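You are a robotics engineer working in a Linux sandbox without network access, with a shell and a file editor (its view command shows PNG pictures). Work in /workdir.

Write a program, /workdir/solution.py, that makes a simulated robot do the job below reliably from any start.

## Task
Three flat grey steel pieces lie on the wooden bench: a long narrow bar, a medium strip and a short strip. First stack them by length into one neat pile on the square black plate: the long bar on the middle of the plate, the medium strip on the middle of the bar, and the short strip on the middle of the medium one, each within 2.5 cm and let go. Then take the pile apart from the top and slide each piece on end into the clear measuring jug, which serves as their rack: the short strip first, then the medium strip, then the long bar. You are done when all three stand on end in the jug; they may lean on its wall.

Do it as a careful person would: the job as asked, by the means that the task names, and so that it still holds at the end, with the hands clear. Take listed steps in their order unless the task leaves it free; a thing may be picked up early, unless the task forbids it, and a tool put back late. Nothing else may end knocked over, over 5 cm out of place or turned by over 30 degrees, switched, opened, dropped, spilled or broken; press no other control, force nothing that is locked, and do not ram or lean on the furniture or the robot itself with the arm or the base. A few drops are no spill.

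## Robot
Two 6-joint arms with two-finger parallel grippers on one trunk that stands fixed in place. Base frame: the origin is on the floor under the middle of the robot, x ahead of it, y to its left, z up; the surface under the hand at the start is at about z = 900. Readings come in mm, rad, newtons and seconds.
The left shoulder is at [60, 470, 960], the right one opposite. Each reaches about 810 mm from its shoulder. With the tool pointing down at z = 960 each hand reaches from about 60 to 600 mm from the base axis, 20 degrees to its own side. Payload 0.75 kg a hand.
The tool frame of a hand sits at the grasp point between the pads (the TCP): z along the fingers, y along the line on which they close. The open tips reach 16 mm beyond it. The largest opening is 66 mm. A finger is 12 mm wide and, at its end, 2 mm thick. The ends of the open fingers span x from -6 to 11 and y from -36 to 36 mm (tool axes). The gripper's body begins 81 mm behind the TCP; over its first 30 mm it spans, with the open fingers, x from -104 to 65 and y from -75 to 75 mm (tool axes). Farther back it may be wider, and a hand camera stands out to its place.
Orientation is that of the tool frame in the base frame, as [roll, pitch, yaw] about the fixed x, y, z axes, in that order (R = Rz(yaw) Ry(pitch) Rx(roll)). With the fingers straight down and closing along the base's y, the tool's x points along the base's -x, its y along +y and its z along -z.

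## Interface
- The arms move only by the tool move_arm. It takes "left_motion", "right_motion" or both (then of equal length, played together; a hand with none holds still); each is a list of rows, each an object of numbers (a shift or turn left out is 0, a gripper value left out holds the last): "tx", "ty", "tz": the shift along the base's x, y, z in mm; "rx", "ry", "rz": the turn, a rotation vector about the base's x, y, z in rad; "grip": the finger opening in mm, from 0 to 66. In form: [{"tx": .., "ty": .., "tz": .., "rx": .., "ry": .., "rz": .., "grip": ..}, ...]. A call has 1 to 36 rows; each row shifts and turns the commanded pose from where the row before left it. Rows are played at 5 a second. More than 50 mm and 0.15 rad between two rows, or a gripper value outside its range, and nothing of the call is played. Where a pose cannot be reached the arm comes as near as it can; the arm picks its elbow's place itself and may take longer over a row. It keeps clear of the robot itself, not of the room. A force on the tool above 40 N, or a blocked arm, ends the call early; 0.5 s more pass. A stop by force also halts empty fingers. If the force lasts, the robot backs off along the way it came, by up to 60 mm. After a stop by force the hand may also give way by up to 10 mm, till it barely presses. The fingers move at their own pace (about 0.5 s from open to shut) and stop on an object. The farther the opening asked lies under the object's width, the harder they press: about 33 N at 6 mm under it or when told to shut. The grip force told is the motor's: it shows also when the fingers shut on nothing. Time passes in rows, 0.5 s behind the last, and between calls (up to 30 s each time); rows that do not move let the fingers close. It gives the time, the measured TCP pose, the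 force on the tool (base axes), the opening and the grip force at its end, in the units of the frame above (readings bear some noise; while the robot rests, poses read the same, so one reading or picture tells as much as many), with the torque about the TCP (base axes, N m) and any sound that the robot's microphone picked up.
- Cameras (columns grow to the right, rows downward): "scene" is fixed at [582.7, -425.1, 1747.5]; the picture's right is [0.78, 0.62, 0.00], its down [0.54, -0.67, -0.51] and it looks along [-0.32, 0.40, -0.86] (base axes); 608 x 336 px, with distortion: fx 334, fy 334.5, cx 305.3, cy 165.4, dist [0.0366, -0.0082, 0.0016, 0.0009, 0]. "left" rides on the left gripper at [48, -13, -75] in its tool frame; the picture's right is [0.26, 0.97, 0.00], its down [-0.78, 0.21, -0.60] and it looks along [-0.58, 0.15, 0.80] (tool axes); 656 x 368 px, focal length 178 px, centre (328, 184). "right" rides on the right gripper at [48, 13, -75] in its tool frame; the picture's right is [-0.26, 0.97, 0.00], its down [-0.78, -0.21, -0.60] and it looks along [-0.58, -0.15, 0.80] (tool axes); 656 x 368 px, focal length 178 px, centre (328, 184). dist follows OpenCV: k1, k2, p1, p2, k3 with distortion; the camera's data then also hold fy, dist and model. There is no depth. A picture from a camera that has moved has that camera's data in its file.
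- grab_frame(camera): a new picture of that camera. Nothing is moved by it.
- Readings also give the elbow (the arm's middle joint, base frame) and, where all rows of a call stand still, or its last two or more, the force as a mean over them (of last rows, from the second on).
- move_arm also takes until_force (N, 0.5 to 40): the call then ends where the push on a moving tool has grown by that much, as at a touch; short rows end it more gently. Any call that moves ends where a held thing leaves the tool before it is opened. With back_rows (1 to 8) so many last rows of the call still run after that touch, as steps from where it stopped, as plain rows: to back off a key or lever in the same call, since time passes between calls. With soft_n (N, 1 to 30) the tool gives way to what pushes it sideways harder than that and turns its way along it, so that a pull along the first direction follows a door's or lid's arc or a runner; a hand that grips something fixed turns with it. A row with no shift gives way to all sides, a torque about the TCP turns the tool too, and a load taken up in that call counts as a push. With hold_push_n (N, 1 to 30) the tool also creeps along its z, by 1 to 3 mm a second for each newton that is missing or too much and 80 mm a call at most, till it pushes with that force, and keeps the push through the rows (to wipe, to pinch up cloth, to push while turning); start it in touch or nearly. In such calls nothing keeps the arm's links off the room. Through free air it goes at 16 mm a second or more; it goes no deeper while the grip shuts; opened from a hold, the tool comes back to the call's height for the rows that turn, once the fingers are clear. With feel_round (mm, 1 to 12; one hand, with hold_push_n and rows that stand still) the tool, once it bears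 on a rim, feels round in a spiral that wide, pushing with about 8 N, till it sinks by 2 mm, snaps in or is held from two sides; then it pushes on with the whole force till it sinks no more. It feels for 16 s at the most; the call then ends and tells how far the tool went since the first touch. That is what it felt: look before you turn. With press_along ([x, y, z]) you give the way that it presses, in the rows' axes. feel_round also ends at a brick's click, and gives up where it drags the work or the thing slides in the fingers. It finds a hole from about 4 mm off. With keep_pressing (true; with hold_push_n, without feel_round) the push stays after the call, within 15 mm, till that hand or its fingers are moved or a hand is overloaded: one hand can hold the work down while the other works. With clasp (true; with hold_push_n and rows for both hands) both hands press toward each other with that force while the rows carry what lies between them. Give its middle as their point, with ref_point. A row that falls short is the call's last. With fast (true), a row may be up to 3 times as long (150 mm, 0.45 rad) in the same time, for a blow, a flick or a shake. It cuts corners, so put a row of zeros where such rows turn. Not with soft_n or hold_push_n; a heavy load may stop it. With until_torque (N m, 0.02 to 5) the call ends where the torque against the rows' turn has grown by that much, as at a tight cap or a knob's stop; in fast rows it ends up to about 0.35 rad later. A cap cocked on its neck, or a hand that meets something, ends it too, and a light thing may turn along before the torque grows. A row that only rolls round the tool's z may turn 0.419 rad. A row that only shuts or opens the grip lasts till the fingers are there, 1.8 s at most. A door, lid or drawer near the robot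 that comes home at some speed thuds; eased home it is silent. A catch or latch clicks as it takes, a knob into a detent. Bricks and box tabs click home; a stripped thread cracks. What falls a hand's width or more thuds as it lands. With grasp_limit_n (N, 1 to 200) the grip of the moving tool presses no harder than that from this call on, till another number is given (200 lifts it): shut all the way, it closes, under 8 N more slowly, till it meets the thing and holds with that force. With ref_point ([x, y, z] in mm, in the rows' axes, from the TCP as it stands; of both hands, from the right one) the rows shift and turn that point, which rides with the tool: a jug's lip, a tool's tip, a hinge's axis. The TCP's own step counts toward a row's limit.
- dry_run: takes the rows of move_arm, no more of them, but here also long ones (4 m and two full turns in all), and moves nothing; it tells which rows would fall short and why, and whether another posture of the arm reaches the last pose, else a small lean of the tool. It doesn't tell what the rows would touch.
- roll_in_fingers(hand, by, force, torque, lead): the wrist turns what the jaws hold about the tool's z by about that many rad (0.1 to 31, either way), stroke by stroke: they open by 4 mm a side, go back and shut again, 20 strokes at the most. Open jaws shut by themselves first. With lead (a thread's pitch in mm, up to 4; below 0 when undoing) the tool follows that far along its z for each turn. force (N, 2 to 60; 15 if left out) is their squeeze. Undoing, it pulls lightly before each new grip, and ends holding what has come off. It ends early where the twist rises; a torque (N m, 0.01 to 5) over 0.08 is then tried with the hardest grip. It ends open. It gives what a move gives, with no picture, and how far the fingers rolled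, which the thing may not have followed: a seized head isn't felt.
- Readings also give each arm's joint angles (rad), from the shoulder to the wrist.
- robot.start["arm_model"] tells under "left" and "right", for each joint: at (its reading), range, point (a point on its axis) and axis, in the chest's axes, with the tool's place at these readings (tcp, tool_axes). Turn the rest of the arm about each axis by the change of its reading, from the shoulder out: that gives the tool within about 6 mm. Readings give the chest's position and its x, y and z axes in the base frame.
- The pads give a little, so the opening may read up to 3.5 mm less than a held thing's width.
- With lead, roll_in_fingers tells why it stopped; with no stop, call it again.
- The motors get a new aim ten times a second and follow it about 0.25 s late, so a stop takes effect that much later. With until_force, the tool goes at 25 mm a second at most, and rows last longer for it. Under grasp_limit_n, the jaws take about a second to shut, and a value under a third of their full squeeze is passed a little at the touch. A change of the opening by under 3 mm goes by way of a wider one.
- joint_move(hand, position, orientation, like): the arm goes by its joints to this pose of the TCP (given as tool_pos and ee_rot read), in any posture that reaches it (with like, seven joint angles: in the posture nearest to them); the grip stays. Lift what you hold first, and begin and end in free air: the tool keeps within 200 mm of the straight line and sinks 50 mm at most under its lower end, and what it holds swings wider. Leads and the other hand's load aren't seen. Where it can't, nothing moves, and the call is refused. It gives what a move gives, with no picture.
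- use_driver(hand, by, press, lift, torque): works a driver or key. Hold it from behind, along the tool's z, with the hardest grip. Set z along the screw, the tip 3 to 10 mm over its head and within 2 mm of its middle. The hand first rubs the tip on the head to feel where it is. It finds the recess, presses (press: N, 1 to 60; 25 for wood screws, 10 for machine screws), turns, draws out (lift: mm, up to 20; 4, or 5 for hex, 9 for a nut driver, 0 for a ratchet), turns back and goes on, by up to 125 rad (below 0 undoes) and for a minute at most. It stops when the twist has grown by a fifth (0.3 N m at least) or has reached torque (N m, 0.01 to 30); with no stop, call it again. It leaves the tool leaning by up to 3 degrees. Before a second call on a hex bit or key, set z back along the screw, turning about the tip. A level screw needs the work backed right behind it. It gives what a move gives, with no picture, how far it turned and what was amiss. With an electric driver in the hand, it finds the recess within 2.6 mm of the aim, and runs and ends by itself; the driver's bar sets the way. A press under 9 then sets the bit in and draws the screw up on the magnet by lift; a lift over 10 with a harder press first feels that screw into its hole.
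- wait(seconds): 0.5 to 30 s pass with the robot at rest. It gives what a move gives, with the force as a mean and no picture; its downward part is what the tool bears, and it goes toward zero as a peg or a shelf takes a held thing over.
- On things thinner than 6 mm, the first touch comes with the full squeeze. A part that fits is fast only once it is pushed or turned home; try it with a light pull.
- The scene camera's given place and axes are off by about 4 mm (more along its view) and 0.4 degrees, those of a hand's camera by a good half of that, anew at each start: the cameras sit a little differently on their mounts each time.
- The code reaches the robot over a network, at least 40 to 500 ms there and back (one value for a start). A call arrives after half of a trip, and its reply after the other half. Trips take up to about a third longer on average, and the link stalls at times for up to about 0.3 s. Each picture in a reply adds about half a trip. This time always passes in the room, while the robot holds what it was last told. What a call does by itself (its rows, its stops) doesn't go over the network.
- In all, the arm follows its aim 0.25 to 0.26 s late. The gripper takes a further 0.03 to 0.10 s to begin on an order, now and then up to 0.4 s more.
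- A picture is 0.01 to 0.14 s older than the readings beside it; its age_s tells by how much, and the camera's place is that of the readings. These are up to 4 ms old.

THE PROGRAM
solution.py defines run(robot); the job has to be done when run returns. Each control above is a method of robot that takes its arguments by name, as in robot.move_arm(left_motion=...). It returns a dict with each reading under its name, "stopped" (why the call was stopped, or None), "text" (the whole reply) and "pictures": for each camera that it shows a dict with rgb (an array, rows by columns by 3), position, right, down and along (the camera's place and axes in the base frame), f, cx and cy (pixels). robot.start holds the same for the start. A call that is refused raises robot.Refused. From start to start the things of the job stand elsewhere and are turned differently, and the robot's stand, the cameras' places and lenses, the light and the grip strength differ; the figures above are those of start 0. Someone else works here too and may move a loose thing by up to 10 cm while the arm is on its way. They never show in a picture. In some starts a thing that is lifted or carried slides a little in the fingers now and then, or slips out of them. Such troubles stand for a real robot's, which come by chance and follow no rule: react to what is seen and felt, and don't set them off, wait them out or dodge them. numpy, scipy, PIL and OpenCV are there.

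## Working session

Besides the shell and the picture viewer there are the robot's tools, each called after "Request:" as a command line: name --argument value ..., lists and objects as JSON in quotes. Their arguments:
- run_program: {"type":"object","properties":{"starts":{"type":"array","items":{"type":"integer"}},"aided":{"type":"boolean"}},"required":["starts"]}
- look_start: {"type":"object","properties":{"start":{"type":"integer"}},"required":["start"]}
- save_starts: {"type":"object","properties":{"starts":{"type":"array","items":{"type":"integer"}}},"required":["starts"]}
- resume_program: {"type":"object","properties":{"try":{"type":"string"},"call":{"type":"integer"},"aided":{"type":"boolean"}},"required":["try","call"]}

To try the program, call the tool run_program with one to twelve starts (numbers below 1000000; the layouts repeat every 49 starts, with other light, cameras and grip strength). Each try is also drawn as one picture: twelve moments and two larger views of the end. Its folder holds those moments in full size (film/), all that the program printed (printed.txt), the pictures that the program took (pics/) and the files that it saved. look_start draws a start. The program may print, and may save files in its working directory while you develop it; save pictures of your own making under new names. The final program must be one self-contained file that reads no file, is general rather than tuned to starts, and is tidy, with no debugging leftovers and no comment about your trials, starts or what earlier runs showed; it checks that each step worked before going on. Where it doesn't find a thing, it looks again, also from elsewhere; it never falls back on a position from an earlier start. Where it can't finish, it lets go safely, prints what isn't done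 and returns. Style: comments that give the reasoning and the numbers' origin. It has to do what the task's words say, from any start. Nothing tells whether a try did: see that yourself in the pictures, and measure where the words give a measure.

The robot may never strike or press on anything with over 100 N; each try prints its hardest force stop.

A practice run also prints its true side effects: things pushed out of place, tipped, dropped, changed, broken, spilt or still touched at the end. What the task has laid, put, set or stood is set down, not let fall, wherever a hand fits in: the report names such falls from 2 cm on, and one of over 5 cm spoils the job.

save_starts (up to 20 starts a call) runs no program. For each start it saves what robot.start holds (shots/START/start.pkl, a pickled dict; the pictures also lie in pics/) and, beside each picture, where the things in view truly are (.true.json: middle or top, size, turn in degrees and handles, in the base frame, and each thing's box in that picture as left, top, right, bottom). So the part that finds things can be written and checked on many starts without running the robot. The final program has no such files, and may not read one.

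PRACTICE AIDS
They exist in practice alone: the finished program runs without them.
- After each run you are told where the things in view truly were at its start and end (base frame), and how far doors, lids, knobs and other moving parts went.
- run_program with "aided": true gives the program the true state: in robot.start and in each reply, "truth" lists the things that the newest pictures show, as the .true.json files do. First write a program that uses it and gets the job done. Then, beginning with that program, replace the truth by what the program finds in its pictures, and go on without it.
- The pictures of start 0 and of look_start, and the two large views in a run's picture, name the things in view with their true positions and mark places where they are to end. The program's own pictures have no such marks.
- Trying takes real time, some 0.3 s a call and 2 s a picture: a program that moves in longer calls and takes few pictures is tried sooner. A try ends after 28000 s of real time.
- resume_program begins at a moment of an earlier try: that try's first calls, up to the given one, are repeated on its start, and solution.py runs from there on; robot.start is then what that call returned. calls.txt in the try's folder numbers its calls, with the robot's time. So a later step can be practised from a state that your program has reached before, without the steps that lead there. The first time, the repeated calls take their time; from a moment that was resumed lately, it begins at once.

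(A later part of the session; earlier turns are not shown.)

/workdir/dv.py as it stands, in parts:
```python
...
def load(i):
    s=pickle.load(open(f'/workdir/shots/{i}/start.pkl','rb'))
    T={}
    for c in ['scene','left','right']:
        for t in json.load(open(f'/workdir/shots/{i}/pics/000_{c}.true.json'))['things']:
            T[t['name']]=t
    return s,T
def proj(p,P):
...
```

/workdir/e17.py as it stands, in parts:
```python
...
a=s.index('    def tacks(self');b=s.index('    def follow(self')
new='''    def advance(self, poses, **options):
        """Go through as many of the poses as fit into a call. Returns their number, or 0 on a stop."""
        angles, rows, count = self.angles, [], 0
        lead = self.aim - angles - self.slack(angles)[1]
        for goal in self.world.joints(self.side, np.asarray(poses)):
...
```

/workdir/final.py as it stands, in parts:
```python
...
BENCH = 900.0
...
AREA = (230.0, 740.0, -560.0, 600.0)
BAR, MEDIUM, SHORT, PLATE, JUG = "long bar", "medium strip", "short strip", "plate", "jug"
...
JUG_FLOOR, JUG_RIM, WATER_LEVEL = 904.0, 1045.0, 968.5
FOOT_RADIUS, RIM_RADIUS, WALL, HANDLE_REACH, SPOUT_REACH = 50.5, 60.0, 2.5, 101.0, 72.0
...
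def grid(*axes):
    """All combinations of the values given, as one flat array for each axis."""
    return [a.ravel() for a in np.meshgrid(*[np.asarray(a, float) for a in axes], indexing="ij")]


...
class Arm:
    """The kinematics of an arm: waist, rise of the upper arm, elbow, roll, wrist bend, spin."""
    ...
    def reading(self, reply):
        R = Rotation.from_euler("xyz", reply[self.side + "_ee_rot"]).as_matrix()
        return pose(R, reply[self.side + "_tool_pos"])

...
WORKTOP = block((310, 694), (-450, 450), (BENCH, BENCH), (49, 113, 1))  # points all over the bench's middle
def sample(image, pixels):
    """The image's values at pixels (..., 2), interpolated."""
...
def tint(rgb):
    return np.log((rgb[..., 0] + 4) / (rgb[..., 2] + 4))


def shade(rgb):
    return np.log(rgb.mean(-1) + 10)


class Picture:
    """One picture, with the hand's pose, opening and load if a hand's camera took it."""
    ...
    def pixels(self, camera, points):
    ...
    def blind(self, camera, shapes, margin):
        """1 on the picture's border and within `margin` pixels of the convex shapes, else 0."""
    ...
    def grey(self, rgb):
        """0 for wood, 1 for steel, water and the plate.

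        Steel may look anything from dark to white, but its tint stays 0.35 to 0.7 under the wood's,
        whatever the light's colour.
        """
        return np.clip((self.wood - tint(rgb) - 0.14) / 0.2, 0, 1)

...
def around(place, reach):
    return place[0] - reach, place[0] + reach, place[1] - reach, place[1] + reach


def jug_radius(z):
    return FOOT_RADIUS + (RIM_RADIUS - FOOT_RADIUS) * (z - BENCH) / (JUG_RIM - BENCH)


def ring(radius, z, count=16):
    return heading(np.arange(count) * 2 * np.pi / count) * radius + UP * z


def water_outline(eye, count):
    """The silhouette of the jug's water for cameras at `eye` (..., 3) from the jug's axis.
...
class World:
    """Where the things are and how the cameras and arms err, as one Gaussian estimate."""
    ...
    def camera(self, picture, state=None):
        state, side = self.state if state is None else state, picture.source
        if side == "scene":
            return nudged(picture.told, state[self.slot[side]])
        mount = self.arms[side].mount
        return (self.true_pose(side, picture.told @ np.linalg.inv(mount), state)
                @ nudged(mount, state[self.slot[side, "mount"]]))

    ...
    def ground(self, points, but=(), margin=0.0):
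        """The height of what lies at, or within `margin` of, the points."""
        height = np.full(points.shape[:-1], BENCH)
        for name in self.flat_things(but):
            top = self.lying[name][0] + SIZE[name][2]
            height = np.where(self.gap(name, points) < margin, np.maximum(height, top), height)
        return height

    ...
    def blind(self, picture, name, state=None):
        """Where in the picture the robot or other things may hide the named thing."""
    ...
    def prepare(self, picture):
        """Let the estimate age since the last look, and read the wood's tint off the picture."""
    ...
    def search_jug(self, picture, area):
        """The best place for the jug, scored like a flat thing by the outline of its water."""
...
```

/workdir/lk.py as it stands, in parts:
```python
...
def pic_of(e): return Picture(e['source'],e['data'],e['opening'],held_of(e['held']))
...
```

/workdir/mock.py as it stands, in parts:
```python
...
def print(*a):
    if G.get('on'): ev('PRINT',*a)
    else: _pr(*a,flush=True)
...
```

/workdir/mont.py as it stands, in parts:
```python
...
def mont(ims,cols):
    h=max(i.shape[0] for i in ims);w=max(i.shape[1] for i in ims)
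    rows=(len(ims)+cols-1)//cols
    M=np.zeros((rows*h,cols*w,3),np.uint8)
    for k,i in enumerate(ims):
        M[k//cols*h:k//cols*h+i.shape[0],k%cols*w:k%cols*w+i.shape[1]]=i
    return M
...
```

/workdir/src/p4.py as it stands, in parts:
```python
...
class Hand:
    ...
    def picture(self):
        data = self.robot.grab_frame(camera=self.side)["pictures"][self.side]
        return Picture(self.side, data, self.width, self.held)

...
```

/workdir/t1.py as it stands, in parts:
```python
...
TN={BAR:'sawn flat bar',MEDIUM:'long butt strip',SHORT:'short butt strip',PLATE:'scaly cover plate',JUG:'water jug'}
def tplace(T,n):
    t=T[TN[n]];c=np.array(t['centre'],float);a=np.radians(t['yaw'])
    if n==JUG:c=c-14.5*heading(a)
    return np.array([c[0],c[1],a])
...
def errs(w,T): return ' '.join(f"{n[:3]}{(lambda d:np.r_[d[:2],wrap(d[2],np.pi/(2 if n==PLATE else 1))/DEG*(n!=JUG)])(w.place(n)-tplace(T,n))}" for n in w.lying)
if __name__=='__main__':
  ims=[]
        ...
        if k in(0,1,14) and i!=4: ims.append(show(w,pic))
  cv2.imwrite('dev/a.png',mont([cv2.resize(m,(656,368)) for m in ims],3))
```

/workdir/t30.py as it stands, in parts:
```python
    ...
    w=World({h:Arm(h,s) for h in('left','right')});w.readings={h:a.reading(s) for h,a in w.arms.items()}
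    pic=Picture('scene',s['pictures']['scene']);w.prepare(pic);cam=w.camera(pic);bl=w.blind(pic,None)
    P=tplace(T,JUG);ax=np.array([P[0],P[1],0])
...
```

```bash
cd /workdir && grep -n "def lookouts" -A48 src/p3.py; grep -n "def home" -A22 src/p3.py; grep -n "def viewpoint" -A34 src/p3.py; grep -n "def map_bench" -A28 src/p3.py
```

```text
399:    def lookouts(self, name):
400-        """Arms and poses from which the hands' cameras search a thing's whereabouts, the most telling first."""
401-        world = self.world
402-        x0, x1, y0, y1 = world.whereabouts(name)
403-        places = [x0, y0, 0] + self.random.beta([2, 2, 1], [2, 2, 1], (400, 3)) * [x1 - x0, y1 - y0, np.pi]
404-        places = places[self.jug_distance(places * [1, 1, 0] + UP * (BENCH + 20)) > 0] if JUG in world.lying else places
405-        points = self.footprint(PLATE if name == JUG else name, places, 6.0)[:, ::2] + UP * BENCH
406-        heights = [1130, 1210] if name == JUG else [1050, 1130, 1210]  # over a jug whose place is in doubt
407-        x, y, z, turned, tilt = grid(np.arange(200, 601, 80), np.arange(-540, 541, 90), heights,
408-                                     np.array([-35, 0, 35]) * DEG, np.array([-10, 10, 30]) * DEG)
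409-        views, shown = [], []
410-        for side, arm in world.arms.items():
411-            lens, tips = self.lenses[side], np.stack([x, y, z], -1)
412-            blind = lens.blind(arm.mount, lens.foreground(), 8)
413-            poses = hand_pose(tips, arm.bearing(tips) + turned, tilt)
414-            for T in poses[self.cost(side, poses, OPEN, room=60) + self.astray(poses, None) < 10]:
415-                camera = T @ arm.mount
416-                rays = camera[:3, 3] - points
417-                # Near and steep enough for some 3 mm a pixel, and not behind the jug's water.
418-                clear = ((rays ** 2).sum(-1) < 620 * rays[..., 2]) & (sample(blind, lens.pixels(camera, points)) < 0.2)
419-                if name != JUG:
420-                    clear &= length((points + rays * 50 / rays[..., 2:] - world.place(JUG))[..., :2]) > RIM_RADIUS
421-                views.append((side, T))
422-                shown.append(clear.all(-1))
423-        shown = np.array(shown)
424-        while shown.size and shown.sum(1).max() > 4:
425-            best = np.argmax(shown.sum(1))
426-            shown = shown[:, ~shown[best]]
427-            yield views[best]
428-
429-    def viewpoint(self, side, point, held, opening, avoid=()):
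430-        """A pose from which the hand's camera sees `point`, unlike the views in `avoid`."""
431-        arm = self.world.arms[side]
432-        # The fingers hide the picture's lower half, and a load its middle.
433-        distance, aside, turned, tilt = grid([230, 280, 340, 420], np.array([-35, 35] if held else [-30, 0, 30]) * DEG,
434-                                             np.arange(-2, 3) * 22 * DEG, np.arange(-10, 51, 10) * DEG)
435-        sight = np.stack([-0.17 * np.cos(aside), np.sin(aside), np.cos(aside)], -1)
436-        T = hand_pose(point, arm.bearing(point) + turned, tilt, arm.mount[:3, 3] + sight * distance[:, None])
437-        cost = (self.cost(side, T, opening, held, room=60) + over(self.floor_room(T, held), 50, 15) + self.astray(T, held)
438-                + distance / 40 + np.abs(aside) * 4 + np.abs(turned) * 4 + (tilt / (20 * DEG)) ** 2)
439-        for other in avoid:
440-            cost += 40 * np.exp(-(length(T[:, :3, 3] - other[:3, 3]) / 150) ** 2)
441-        best = np.argmin(cost)
442-        return T[best] if cost[best] < LIMIT else None
443-
444-    def route(self, side, start, goal, held, opening):
445-        """A smooth way from one pose to another, as closely spaced poses.
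446-
447-        It is a Bezier curve in radius, bearing and height about the shoulder, and in the hand's
391:    def home(self, side):
392-        """A pose out of the other arm's way, in which this arm hides little from the scene camera."""
393-        world, scene = self.world, self.lenses["scene"]
394-        points = np.array([[x, 560 if side == "left" else -560, 1180] for x in (300, 230, 380, 460)], float)
395-        poses = hand_pose(points, world.arms[side].bearing(points), (points[:, 0] - 210) / 8 * DEG)
396-        pixels = scene.pixels(scene.told, WORKTOP)
397-        return min(poses, key=lambda T: sample(scene.blind(scene.told, world.arm_shapes(side, T), 4), pixels).sum())
398-
399-    def lookouts(self, name):
400-        """Arms and poses from which the hands' cameras search a thing's whereabouts, the most telling first."""
401-        world = self.world
402-        x0, x1, y0, y1 = world.whereabouts(name)
403-        places = [x0, y0, 0] + self.random.beta([2, 2, 1], [2, 2, 1], (400, 3)) * [x1 - x0, y1 - y0, np.pi]
404-        places = places[self.jug_distance(places * [1, 1, 0] + UP * (BENCH + 20)) > 0] if JUG in world.lying else places
405-        points = self.footprint(PLATE if name == JUG else name, places, 6.0)[:, ::2] + UP * BENCH
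406-        heights = [1130, 1210] if name == JUG else [1050, 1130, 1210]  # over a jug whose place is in doubt
407-        x, y, z, turned, tilt = grid(np.arange(200, 601, 80), np.arange(-540, 541, 90), heights,
408-                                     np.array([-35, 0, 35]) * DEG, np.array([-10, 10, 30]) * DEG)
409-        views, shown = [], []
410-        for side, arm in world.arms.items():
411-            lens, tips = self.lenses[side], np.stack([x, y, z], -1)
412-            blind = lens.blind(arm.mount, lens.foreground(), 8)
413-            poses = hand_pose(tips, arm.bearing(tips) + turned, tilt)
429:    def viewpoint(self, side, point, held, opening, avoid=()):
430-        """A pose from which the hand's camera sees `point`, unlike the views in `avoid`."""
431-        arm = self.world.arms[side]
432-        # The fingers hide the picture's lower half, and a load its middle.
433-        distance, aside, turned, tilt = grid([230, 280, 340, 420], np.array([-35, 35] if held else [-30, 0, 30]) * DEG,
434-                                             np.arange(-2, 3) * 22 * DEG, np.arange(-10, 51, 10) * DEG)
435-        sight = np.stack([-0.17 * np.cos(aside), np.sin(aside), np.cos(aside)], -1)
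436-        T = hand_pose(point, arm.bearing(point) + turned, tilt, arm.mount[:3, 3] + sight * distance[:, None])
437-        cost = (self.cost(side, T, opening, held, room=60) + over(self.floor_room(T, held), 50, 15) + self.astray(T, held)
438-                + distance / 40 + np.abs(aside) * 4 + np.abs(turned) * 4 + (tilt / (20 * DEG)) ** 2)
439-        for other in avoid:
440-            cost += 40 * np.exp(-(length(T[:, :3, 3] - other[:3, 3]) / 150) ** 2)
441-        best = np.argmin(cost)
442-        return T[best] if cost[best] < LIMIT else None
443-
444-    def route(self, side, start, goal, held, opening):
445-        """A smooth way from one pose to another, as closely spaced poses.
446-
447-        It is a Bezier curve in radius, bearing and height about the shoulder, and in the hand's
448-        yaw and tilt. Its three inner points are found by trying ever smaller random changes.
449-        """
450-        arm = self.world.arms[side]
451-
452-        def polar(T):
453-            yaw, tilt = yaw_and_tilt(T)
454-            bearing = arm.bearing(T[:3, 3])
455-            return np.array([length((T[:3, 3] - arm.shoulder)[:2]), bearing, T[2, 3], wrap(yaw - bearing), tilt])
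456-
457-        ends = np.array([polar(start), polar(goal)])
458-
459-        def curve(inner, count):
460-            t = np.linspace(0, 1, count)[:, None]
461-            weights = np.array([1, 4, 6, 4, 1]) * t ** np.arange(5) * (1 - t) ** np.arange(4, -1, -1)
462-            radius, bearing, z, spin, tilt = np.moveaxis(weights[:, 1:4] @ inner + weights[:, ::4] @ ends, -1, 0)
463-            points = arm.shoulder * [1, 1, 0] + heading(bearing) * radius[..., None] + UP * z[..., None]
189:    def map_bench(self, picture):
190-        """Note where the bench is free but for the job's flat things, by a scene picture."""
191-        points = np.stack(np.meshgrid(np.arange(80) * 10, np.arange(-60, 61) * 10, BENCH, indexing="ij"), -1)[:, :, 0]
192-        pixels = picture.pixels(self.world.camera(picture), points)
193-        wood = (picture.grey(sample(picture.rgb, pixels)) < 0.5) & (sample(picture.blind(None, [], 0), pixels) < 0.2)
194-        self.bare = wood | (self.world.ground(points, margin=14) > BENCH)
195-
196-    def bare_share(self, points):
197-        """The share of the points (..., k, 3) that lie on free bench."""
198-        x, y = np.round(points[..., 0] / 10).astype(int), np.round(points[..., 1] / 10).astype(int) + 60
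199-        return self.bare[np.clip(x, 0, 79), np.clip(y, 0, 120)].mean(-1)
200-
201-    def footprint(self, name, places, grown):
202-        return carry(pose(turn(2, places[..., 2]), places * [1, 1, 0]), body(name, (9, 3, 1), grown))
203-
204-    def free_spots(self, name, near):
205-        """Places on bare wood, amid the things, where a piece can lie; the nearest first."""
206-        spots = np.stack(grid(np.arange(320, 621, 30), np.arange(-400, 441, 30), np.arange(0, 180, 30) * DEG), -1)
207-        spots = spots[(self.crowding(name, spots) < 1) & (self.bare_share(self.footprint(name, spots, 12.0)) > 0.93)]
208-        if not len(spots):
209-            raise Stuck(f"there is no room to lay the {name} down")
210-        return spots[np.argsort(length(spots[:, :2] - near[:2]))[:700]]
211-
212-    def laying(self, side, held, spots):
213-        """How a piece in the hand is laid on the spots, either way round.
214-
215-        Returns the poses that hold it flat there, those that stand it on its foot first, and the costs.
216-        """
217-        spots = spots[:, None] + np.array([[0], [np.pi]]) * UP
```

```bash
cd /workdir && export OMP_NUM_THREADS=1 && cat > t31.py <<'EOF'
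exec(open('t1.py').read().split("if __name__")[0])
from dv import proj
ims=[]
for i in map(int,sys.argv[1:]):
    s,T=load(i);p=s['pictures']['scene'];P=tplace(T,JUG);c=proj(p,np.array([P[0],P[1],970.])).astype(int)
    im=cv2.copyMakeBorder(p['rgb'][:,:,::-1],60,60,60,60,0)[c[1]+60-45:c[1]+60+45,c[0]+60-45:c[0]+60+45]
    im=cv2.resize(im,None,fx=3,fy=3,interpolation=cv2.INTER_CUBIC);cv2.putText(im,str(i),(5,18),0,.6,(0,255,255),2);ims.append(im)
cv2.imwrite('dev/a.png',mont(ims,6))
EOF
python t31.py 8 10 14 21 36 42 77 84 89 91 137 142 181 235 231 161 0 2 3 175 178 92 238 233
```

```text
(no output)
```

View /workdir/dev/a.png

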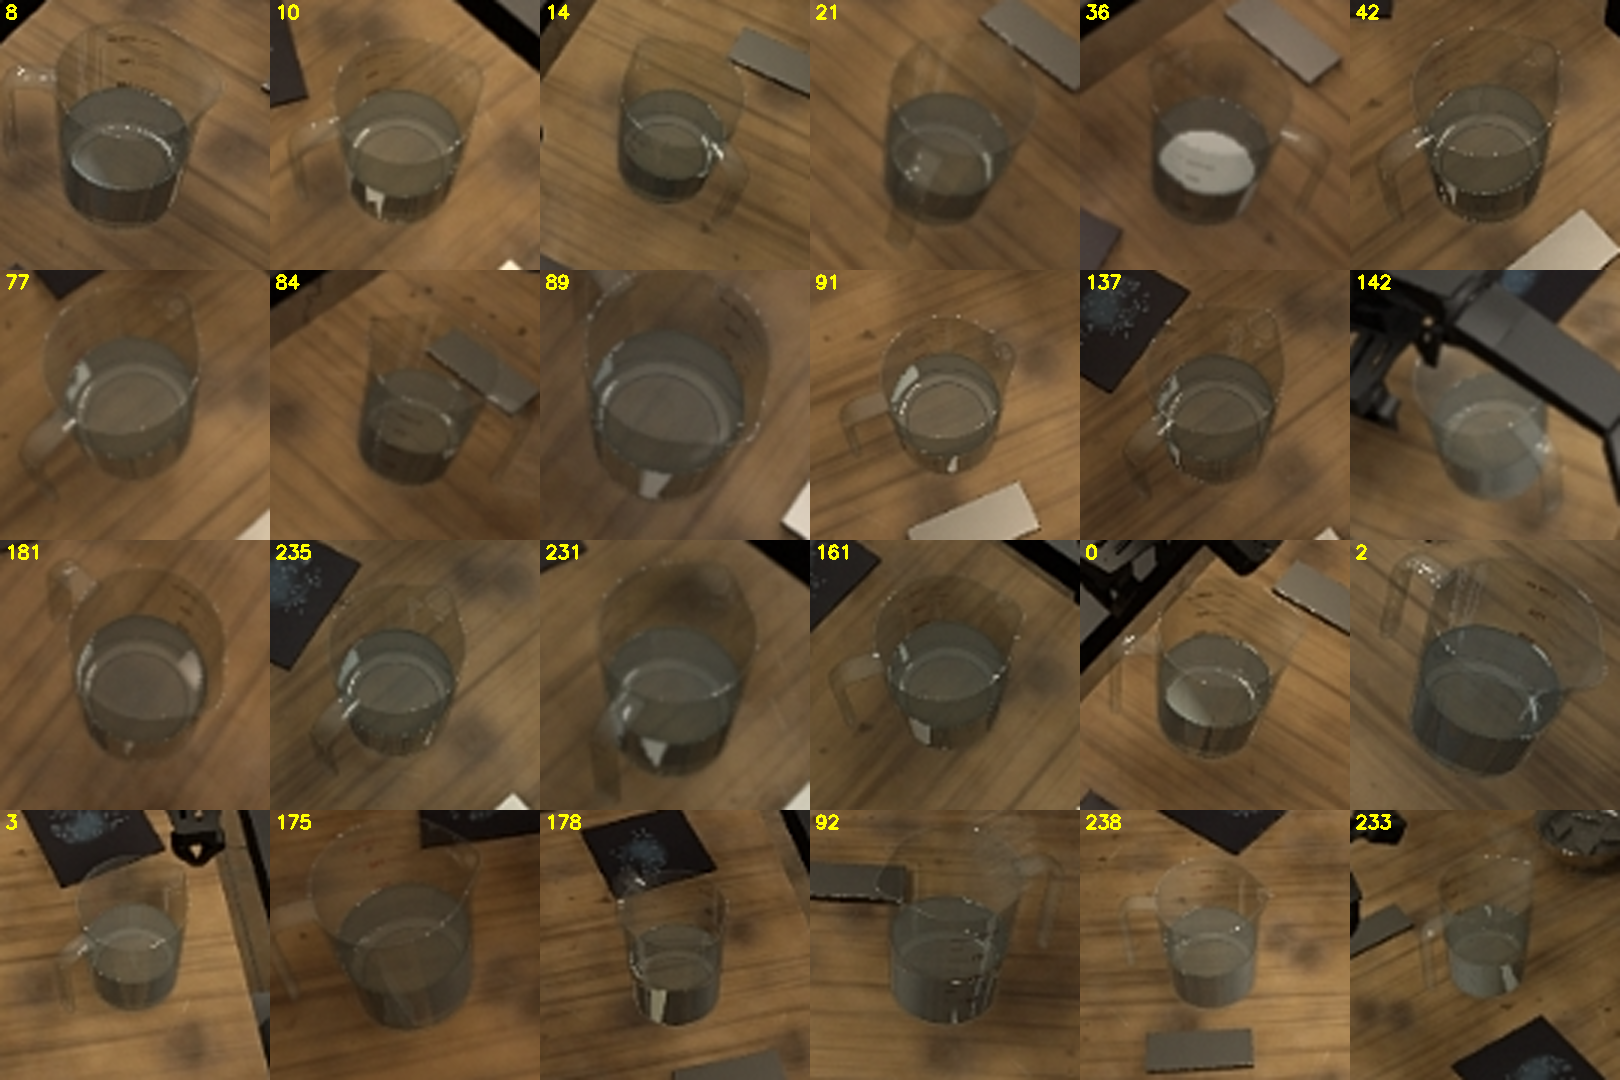

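```bash
cd /workdir && export OMP_NUM_THREADS=1 && cat > t32.py <<'EOF'
exec(open('t1.py').read().split("if __name__")[0])
import os
ids=sorted(int(x) for x in os.listdir('shots') if x.isdigit())
R=[]
def ch(rgb):
    l=np.log(rgb+4);return np.stack([l[...,0]-l[...,1],l[...,1]-l[...,2],l[...,0]-l[...,2],shade(rgb)],-1)
for i in ids:
    s,T=load(i)
    w=World({h:Arm(h,s) for h in('left','right')});w.readings={h:a.reading(s) for h,a in w.arms.items()}
    pic=Picture('scene',s['pictures']['scene']);w.prepare(pic);cam=w.camera(pic);bl=w.blind(pic,None)
    P=tplace(T,JUG);ax=np.array([P[0],P[1],0])
    pts,out=water_outline(cam[:3,3]-ax,24)
    if sample(bl,pic.pixels(cam,ax+pts+20*out)).max()>0: continue
    px=pic.pixels(cam,ax+pts);c=px.mean(0)
    rings=[ch(sample(pic.rgb,c+(px-c)*k)) for k in (.2,.5,.8,1.25,1.6)]
    wp=pic.pixels(cam,WORKTOP);wd=np.median(ch(sample(pic.rgb,wp)),0)
    R.append([np.median(r,0) for r in rings]+[wd,[pic.wood,i,0,0]])
R=np.array(R);np.set_printoptions(precision=2)
for k,n in enumerate(['R/G','G/B','R/B','shade']):
    print(n,'wood',np.percentile(R[:,5,k],[0,5,50,95,100]))
    for j,nm in enumerate((.2,.5,.8,1.25,1.6)):
        print('   ',nm,'vs wood',np.percentile(R[:,j,k]-R[:,5,k],[0,5,50,95,100]),'vs 1.25',np.percentile(R[:,j,k]-R[:,3,k],[0,5,50,95,100]))
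EOF
python t32.py
```

```text
R/G wood [0.19 0.22 0.27 0.32 0.37]
    0.2 vs wood [-0.25 -0.19 -0.16 -0.14 -0.13] vs 1.25 [-0.25 -0.18 -0.15 -0.13 -0.11]
    0.5 vs wood [-0.25 -0.21 -0.17 -0.15 -0.13] vs 1.25 [-0.24 -0.2  -0.16 -0.14 -0.11]
    0.8 vs wood [-0.23 -0.2  -0.17 -0.14 -0.08] vs 1.25 [-0.22 -0.19 -0.16 -0.12 -0.09]
    1.25 vs wood [-0.04 -0.03 -0.01  0.01  0.02] vs 1.25 [0. 0. 0. 0. 0.]
    1.6 vs wood [-0.04 -0.03 -0.01  0.01  0.01] vs 1.25 [-0.03 -0.01  0.    0.01  0.02]
G/B wood [0.31 0.38 0.45 0.51 0.57]
    0.2 vs wood [-0.33 -0.25 -0.2  -0.16 -0.11] vs 1.25 [-0.35 -0.25 -0.19 -0.14 -0.08]
    0.5 vs wood [-0.33 -0.27 -0.22 -0.18 -0.14] vs 1.25 [-0.34 -0.27 -0.21 -0.16 -0.13]
    0.8 vs wood [-0.35 -0.26 -0.22 -0.16 -0.09] vs 1.25 [-0.32 -0.26 -0.21 -0.14 -0.11]
    1.25 vs wood [-0.08 -0.05 -0.01  0.02  0.04] vs 1.25 [0. 0. 0. 0. 0.]
    1.6 vs wood [-0.09 -0.05 -0.01  0.03  0.04] vs 1.25 [-0.07 -0.03  0.    0.02  0.05]
R/B wood [0.5  0.61 0.73 0.82 0.89]
    0.2 vs wood [-0.56 -0.44 -0.36 -0.3  -0.24] vs 1.25 [-0.56 -0.43 -0.34 -0.28 -0.18]
    0.5 vs wood [-0.59 -0.48 -0.4  -0.34 -0.27] vs 1.25 [-0.57 -0.47 -0.37 -0.3  -0.26]
    0.8 vs wood [-0.59 -0.46 -0.39 -0.3  -0.17] vs 1.25 [-0.53 -0.46 -0.38 -0.27 -0.21]
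    1.25 vs wood [-0.12 -0.08 -0.02  0.03  0.05] vs 1.25 [0. 0. 0. 0. 0.]
    1.6 vs wood [-0.12 -0.08 -0.02  0.03  0.05] vs 1.25 [-0.08 -0.04  0.    0.04  0.07]
shade wood [4.23 4.31 4.47 4.66 4.84]
    0.2 vs wood [-0.26 -0.19 -0.04  0.1   0.66] vs 1.25 [-0.2  -0.14 -0.01  0.15  0.78]
    0.5 vs wood [-0.33 -0.21 -0.04  0.09  0.53] vs 1.25 [-0.24 -0.16 -0.01  0.12  0.58]
    0.8 vs wood [-0.39 -0.3  -0.12  0.02  0.36] vs 1.25 [-0.31 -0.23 -0.09  0.04  0.39]
    1.25 vs wood [-0.22 -0.13 -0.02  0.05  0.08] vs 1.25 [0. 0. 0. 0. 0.]
    1.6 vs wood [-0.14 -0.09  0.02  0.09  0.17] vs 1.25 [-0.14 -0.04  0.04  0.12  0.17]
```

```bash
cd /workdir && export OMP_NUM_THREADS=1 && cat > t31.py <<'EOF'
exec(open('t1.py').read().split("if __name__")[0])
from dv import proj
ims=[]
for i in map(int,sys.argv[1:]):
    s,T=load(i);p=s['pictures']['scene'];P=tplace(T,JUG);c=proj(p,np.array([P[0],P[1],960.])).astype(int)
    w=World({h:Arm(h,s) for h in('left','right')});w.readings={h:a.reading(s) for h,a in w.arms.items()}
    pic=Picture('scene',p);w.prepare(pic);cam=w.camera(pic);st,pt=w.search_jug(pic,around(P,15));ax=np.array([pt[0],pt[1],0])
    pts,out=water_outline(cam[:3,3]-ax,24);px=pic.pixels(cam,ax+pts)
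    t=np.clip((pic.wood-tint(pic.rgb)+.1)/.7*255,0,255).astype(np.uint8)
    im=cv2.copyMakeBorder(np.dstack([t]*3),60,60,60,60,0)[c[1]+60-33:c[1]+60+33,c[0]+60-33:c[0]+60+33]
    im=cv2.resize(im,None,fx=4,fy=4,interpolation=cv2.INTER_CUBIC);cv2.putText(im,'%d %.2f'%(i,st),(5,18),0,.6,(0,255,255),2)
    for q in px: cv2.circle(im,tuple(np.round((q-c+33+.5)*4-.5).astype(int).tolist()),2,(0,0,255),-1)
    ims.append(im)
cv2.imwrite('dev/a.png',mont(ims,6))
EOF
python t31.py 8 10 14 21 36 42 77 84 89 91 137 142 181 235 231 161 0 2 3 175 178 92 238 233
```

```text
(no output)
```

View /workdir/dev/a.png

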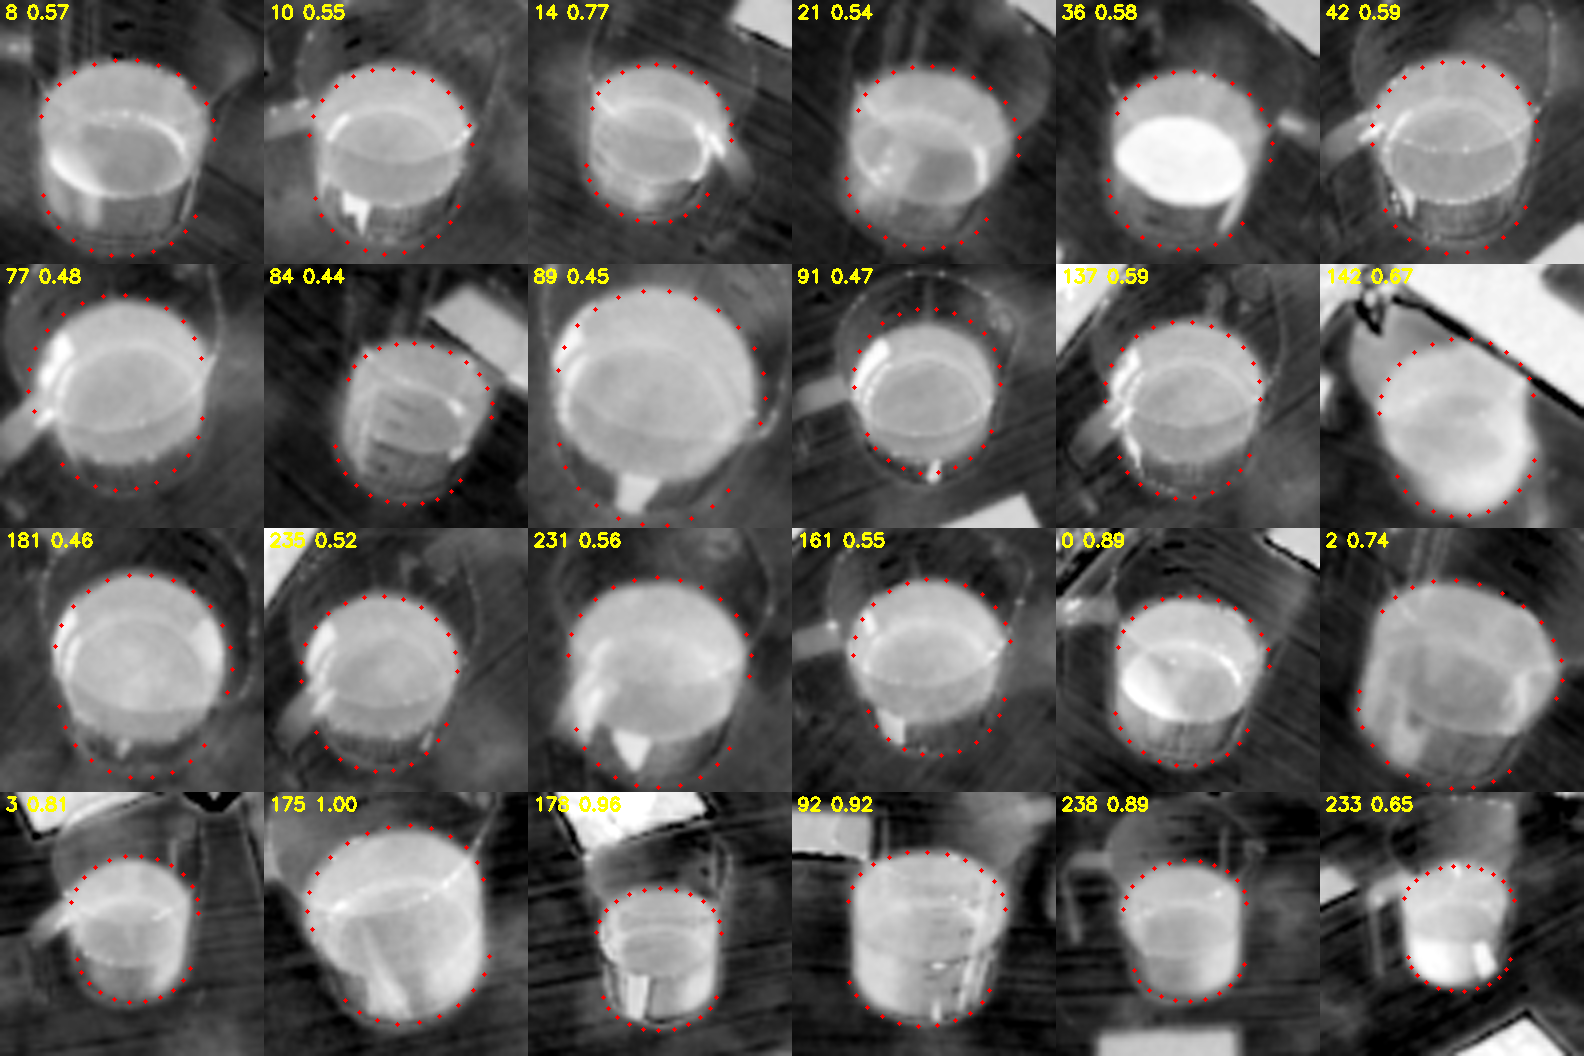

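```bash
cd /workdir && export OMP_NUM_THREADS=1 && ls runs | tr '\n' ' ' && cat > t33.py <<'EOF'
"""collect jug test set: (tag, picture data, world snapshot, true place)"""
exec(open('lk.py').read().split("if __name__=='__main__':\n    a=")[0])
import os,glob
S=[]
for r in sorted(glob.glob('runs/*/log.pkl')):
    try: L=pickle.load(open(r,'rb'))
    except Exception as e: print(r,'bad');continue
    if not isinstance(L,dict) or 'looks' not in L: continue
    n=0
    for k,e in enumerate(L['looks']):
        if e['kind']=='study' and JUG in e['wanted'] and TN[JUG] in e['T'] and 'after' in e and len(e['after']['state'])==len(World({h:Arm(h,L['start']) for h in('left','right')}).state):
            st={a:b for a,b in L['start'].items() if a!='truth'};st['pictures']={c:{a:b for a,b in p.items() if a!='rgb'} for c,p in st['pictures'].items()}
            S.append((r.split('/')[1],k,st,e));n+=1
    print(r.split('/')[1],n,end='; ')
pickle.dump(S,open('dev/juglooks.pkl','wb'));print(len(S))
EOF
python t33.py
```

```text
004_start0 005_start8 006_start8 007_start8 008_start0 008_start13 008_start27 008_start4 009_start13 010_start13 011_start0 011_start13 012_start0 013_start0 013_start13 013_start17 013_start5 017_start0 017_start17 017_start32 017_start6 018_start1 018_start17 018_start41 018_start6 019_start0 019_start41 020_start17 020_start36 020_start38 020_start41 021_start17 022_start17 023_start17 024_start17 025_start17 026_start17 027_start17 028_start100 028_start107 028_start110 028_start115 028_start136 028_start137 028_start142 028_start99 010_start13 32; 011_start0 12; 011_start13 13; 013_start0 51; 013_start13 6; 013_start17 8; 013_start5 8; 017_start0 11; 017_start17 9; 017_start32 11; 017_start6 5; 018_start1 9; 018_start17 15; 018_start41 14; 018_start6 9; 019_start0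 4; 019_start41 6; 020_start17 9; 020_start36 11; 020_start38 7; 020_start41 11; 021_start17 0; 022_start17 0; 023_start17 0; 024_start17 0; 025_start17 0; 026_start17 0; 027_start17 0; 028_start100 8; 028_start107 8; 028_start110 8; 028_start115 7; 028_start136 16; 028_start137 12; 028_start142 12; 028_start99 8; 340
```

```bash
cd /workdir && export OMP_NUM_THREADS=1 && cat > t34.py <<'EOF'
exec(open('lk.py').read().split("if __name__=='__main__':\n    a=")[0])
S=pickle.load(open('dev/juglooks.pkl','rb'))
ims=[]
for r,k,st,e in S:
    if r in('028_start137','028_start142') and len([1 for m in ims if m[0]==r])<3:
        pic=pic_of(e);im=pic.rgb[:,:,::-1].clip(0,255).astype(np.uint8).copy();cv2.putText(im,f'{r} {k}',(5,18),0,.6,(0,255,255),2);ims.append((r,cv2.resize(im,(790,440),interpolation=cv2.INTER_CUBIC)))
cv2.imwrite('dev/a.png',mont([m[1] for m in ims],2))
EOF
python t34.py
```

```text
(no output)
```

View /workdir/dev/a.png

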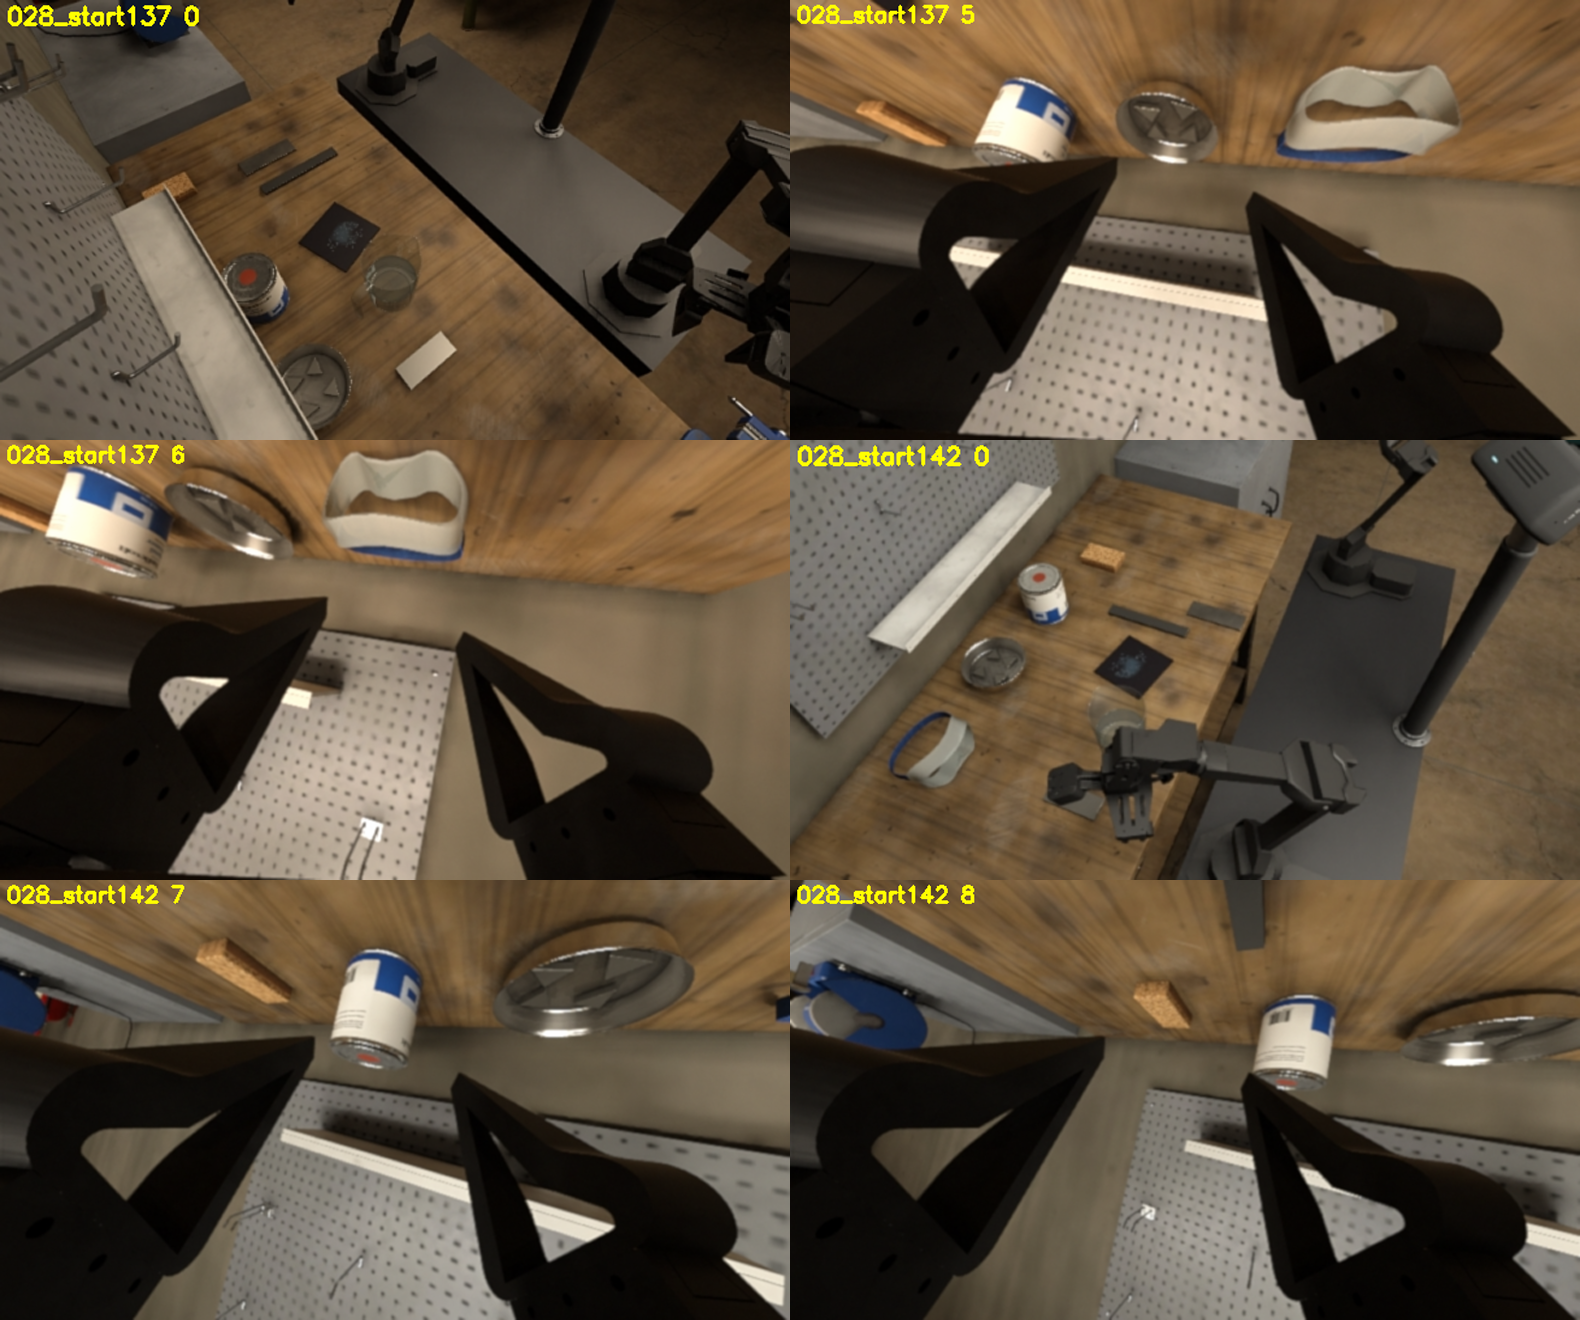

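```bash
cd /workdir && export OMP_NUM_THREADS=1 && cat > jugnew.py <<'EOF'
def light_of(w,pic):
    pixels = pic.pixels(w.camera(pic), WORKTOP)
    free = (sample(w.blind(pic, None), pixels) < 0.2) & (w.ground(WORKTOP, margin=10) == BENCH)
    pic.light=np.median(shade(sample(pic.rgb, pixels[free]) if free.sum() > 30 else pic.rgb))
def parts(self,picture,x,y,blind=None):
    camera=self.camera(picture);blind=self.blind(picture,JUG) if blind is None else blind
    axes=np.stack([x,y,0*x],-1)
    def probe(points):
        pixels=picture.pixels(camera,axes[:,None]+points);return sample(picture.rgb,pixels),sample(blind,pixels)<0.2
    points,out=water_outline(camera[:3,3]-axes,24);radius=jug_radius(WATER_LEVEL)-2
    (brim,a),(beside,b),(beyond,_)=probe(ring(radius-5,WATER_LEVEL,24)),probe(points+5*out),probe(points+14*out)
    middle,c=probe(np.concatenate([ring(radius*s,WATER_LEVEL,n) for s,n in((.2,3),(.5,8),(.75,13))]))
    shown=a&b&(picture.grey(beyond)<.95)
    edge=np.clip((tint(beside)-tint(brim)-.05)/.15,-1,1)
    drop=picture.wood-tint(middle);rel=shade(middle)-picture.light
    return dict(edge=edge,shown=shown,vis=a&b,drop=drop,rel=rel,c=c,bdrop=picture.wood-tint(brim))
def score_of(p,x,y):
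    edge=np.where(p['shown'],p['edge'],.25).mean(1)
    watery=np.clip((p['drop']-.12)/.1,0,1)*np.clip((.68-p['drop'])/.15,0,1)*np.clip((p['rel']+.65)/.2,0,1)
    inside=np.where(p['c'],watery,.8).mean(1)
    return edge,inside
def search(self,picture,area,pen=1.,away=None):
    blind=self.blind(picture,JUG)
    def score(x,y):
        e,i=score_of(parts(self,picture,x,y,blind),x,y)
        total=e-pen*(1-i)-(self.ground(np.stack([x,y,0*x],-1),margin=FOOT_RADIUS-15)>BENCH)
        if away is not None: total=total-9*(np.hypot(x-away[0],y-away[1])<60)
        b=np.argmax(total);return float(total[b]),x[b],y[b],e[b],i[b]
    _,x,y,_,_=score(*grid(np.arange(area[0],area[1],5),np.arange(area[2],area[3],5)))
    return score(*grid(x+np.arange(-5,6),y+np.arange(-5,6)))
EOF
cat > t35.py <<'EOF'
exec(open('t1.py').read().split("if __name__")[0]);exec(open('jugnew.py').read())
import os
ids=sorted(int(x) for x in os.listdir('shots') if x.isdigit())
R=[]
for i in ids:
    s,T=load(i)
    w=World({h:Arm(h,s) for h in('left','right')});w.readings={h:a.reading(s) for h,a in w.arms.items()}
    pic=Picture('scene',s['pictures']['scene']);w.prepare(pic);light_of(w,pic);cam=w.camera(pic);bl=w.blind(pic,None)
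    P=tplace(T,JUG);ax=np.array([P[0],P[1],0])
    pts,out=water_outline(cam[:3,3]-ax,24);vis=1-sample(bl,pic.pixels(cam,ax+pts)).mean()
    t=search(w,pic,around(P,15));f=search(w,pic,AREA,away=P)
    R.append((i,vis,t[0],t[3],t[4],t[1]-P[0],t[2]-P[1],*f))
R=np.array(R);np.set_printoptions(precision=2)
print('true');print(R[np.argsort(R[:,2])][:22,:7]);print('false');print(R[np.argsort(-R[:,7])][:22][:,[0,2,7,8,9,10,11]])
print(np.percentile(np.hypot(R[:,5],R[:,6]),[50,90,100]),np.percentile(R[:,2],[5,25,50]))
EOF
time python t35.py
```

```text
true
[[148.     0.22   0.15   0.34   0.81   3.     6.  ]
 [ 46.     0.46   0.44   0.56   0.87  -3.    -2.  ]
 [193.     0.44   0.54   0.55   0.98   3.    10.  ]
 [221.     1.     0.57   1.     0.57  10.    -1.  ]
 [142.     0.54   0.6    0.65   0.96  -4.    15.  ]
 [147.     1.     0.64   1.     0.64  -3.    -3.  ]
 [ 71.     0.75   0.68   0.74   0.93   2.    -2.  ]
 [203.     1.     0.7    0.99   0.71   9.     9.  ]
 [  4.     0.69   0.77   0.8    0.97  15.     2.  ]
 [ 53.     0.85   0.78   0.91   0.88  14.     0.  ]
 [ 35.     1.     0.8    0.93   0.87   8.     6.  ]
 [ 60.     1.     0.81   0.9    0.91   5.    -7.  ]
 [210.     1.     0.82   1.     0.82  -2.    -9.  ]
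 [188.     1.     0.82   1.     0.82  -2.    -8.  ]
 [242.     1.     0.82   0.82   1.    12.   -13.  ]
 [ 36.     1.     0.82   0.99   0.83  -2.    -9.  ]
 [ 22.     1.     0.82   0.82   1.     5.    -4.  ]
 [199.     1.     0.82   1.     0.82   6.    12.  ]
 [233.     1.     0.83   0.83   1.    15.    15.  ]
 [ 32.     1.     0.84   0.95   0.89   5.   -11.  ]
 [ 38.     1.     0.86   0.89   0.97  -7.     0.  ]
 [ 74.     1.     0.87   0.93   0.94  -3.     1.  ]]
false
[[  26.      0.99    0.81  739.     54.      0.81    1.  ]
 [ 187.      1.      0.8   740.      3.      0.83    0.97]
 [  88.      0.96    0.79  738.     -8.      0.79    0.99]
 [ 195.      0.95    0.78  740.    252.      0.81    0.97]
 [ 193.      0.54    0.78  737.    -24.      0.8     0.98]
 [ 217.      0.98    0.77  740.    118.      0.83    0.94]
 [ 186.      0.95    0.76  738.     -1.      0.81    0.95]
 [  25.      1.      0.76  735.     12.      0.77    0.99]
 [  92.      0.97    0.76  738.    -20.      0.76    1.  ]
 [  54.      0.93    0.75  737.      7.      0.82    0.94]
 [  14.      0.99    0.74  730.    -84.      0.82    0.92]
 [ 198.      1.      0.74  734.     62.      0.75    0.98]
 [ 147.      0.64    0.73  740.     -4.      0.81    0.92]
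 [   0.      0.99    0.73  737.    -40.      0.81    0.92]
 [  39.      0.99    0.73  738.     -6.      0.77    0.96]
 [  24.      1.      0.72  739.    -94.      0.74    0.98]
 [ 170.      0.99    0.72  732.    257.      0.72    1.  ]
 [ 233.      0.83    0.72  710.    439.      0.89    0.83]
 [  64.      0.9     0.71  466.     57.      0.72    1.  ]
 [  37.      1.      0.71  740.     11.      0.8     0.91]
 [  52.      0.98    0.71  734.    215.      0.72    0.99]
 [  71.      0.68    0.71  739.   -140.      0.81    0.9 ]]
[ 6.4  13.04 21.63] [0.8  0.95 0.99]
real	1m41.278s
user	1m25.340s
sys	0m20.104s
```

```bash
cd /workdir && export OMP_NUM_THREADS=1 && cat > t36.py <<'EOF'
exec(open('t1.py').read().split("if __name__")[0])
from dv import proj
ims=[]
for a in sys.argv[1:]:
    a=a.split(',');i=int(a[0])
    s,T=load(i);p=s['pictures']['scene'];P=tplace(T,JUG) if len(a)==1 else list(map(float,a[1:]));c=proj(p,np.array([P[0],P[1],970.])).astype(int)
    im=cv2.copyMakeBorder(p['rgb'][:,:,::-1],60,60,60,60,0)[c[1]+60-45:c[1]+60+45,c[0]+60-45:c[0]+60+45]
    im=cv2.resize(im,None,fx=3,fy=3,interpolation=cv2.INTER_CUBIC);cv2.putText(im,str(i),(5,18),0,.6,(0,255,255),2);ims.append(im)
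cv2.imwrite('dev/a.png',mont(ims,6))
EOF
python t36.py 221 147 203 210 188 22 26,739,54 187,740,3 88,738,-8 195,740,252 233,710,439 64,466,57
```

```text
(no output)
```

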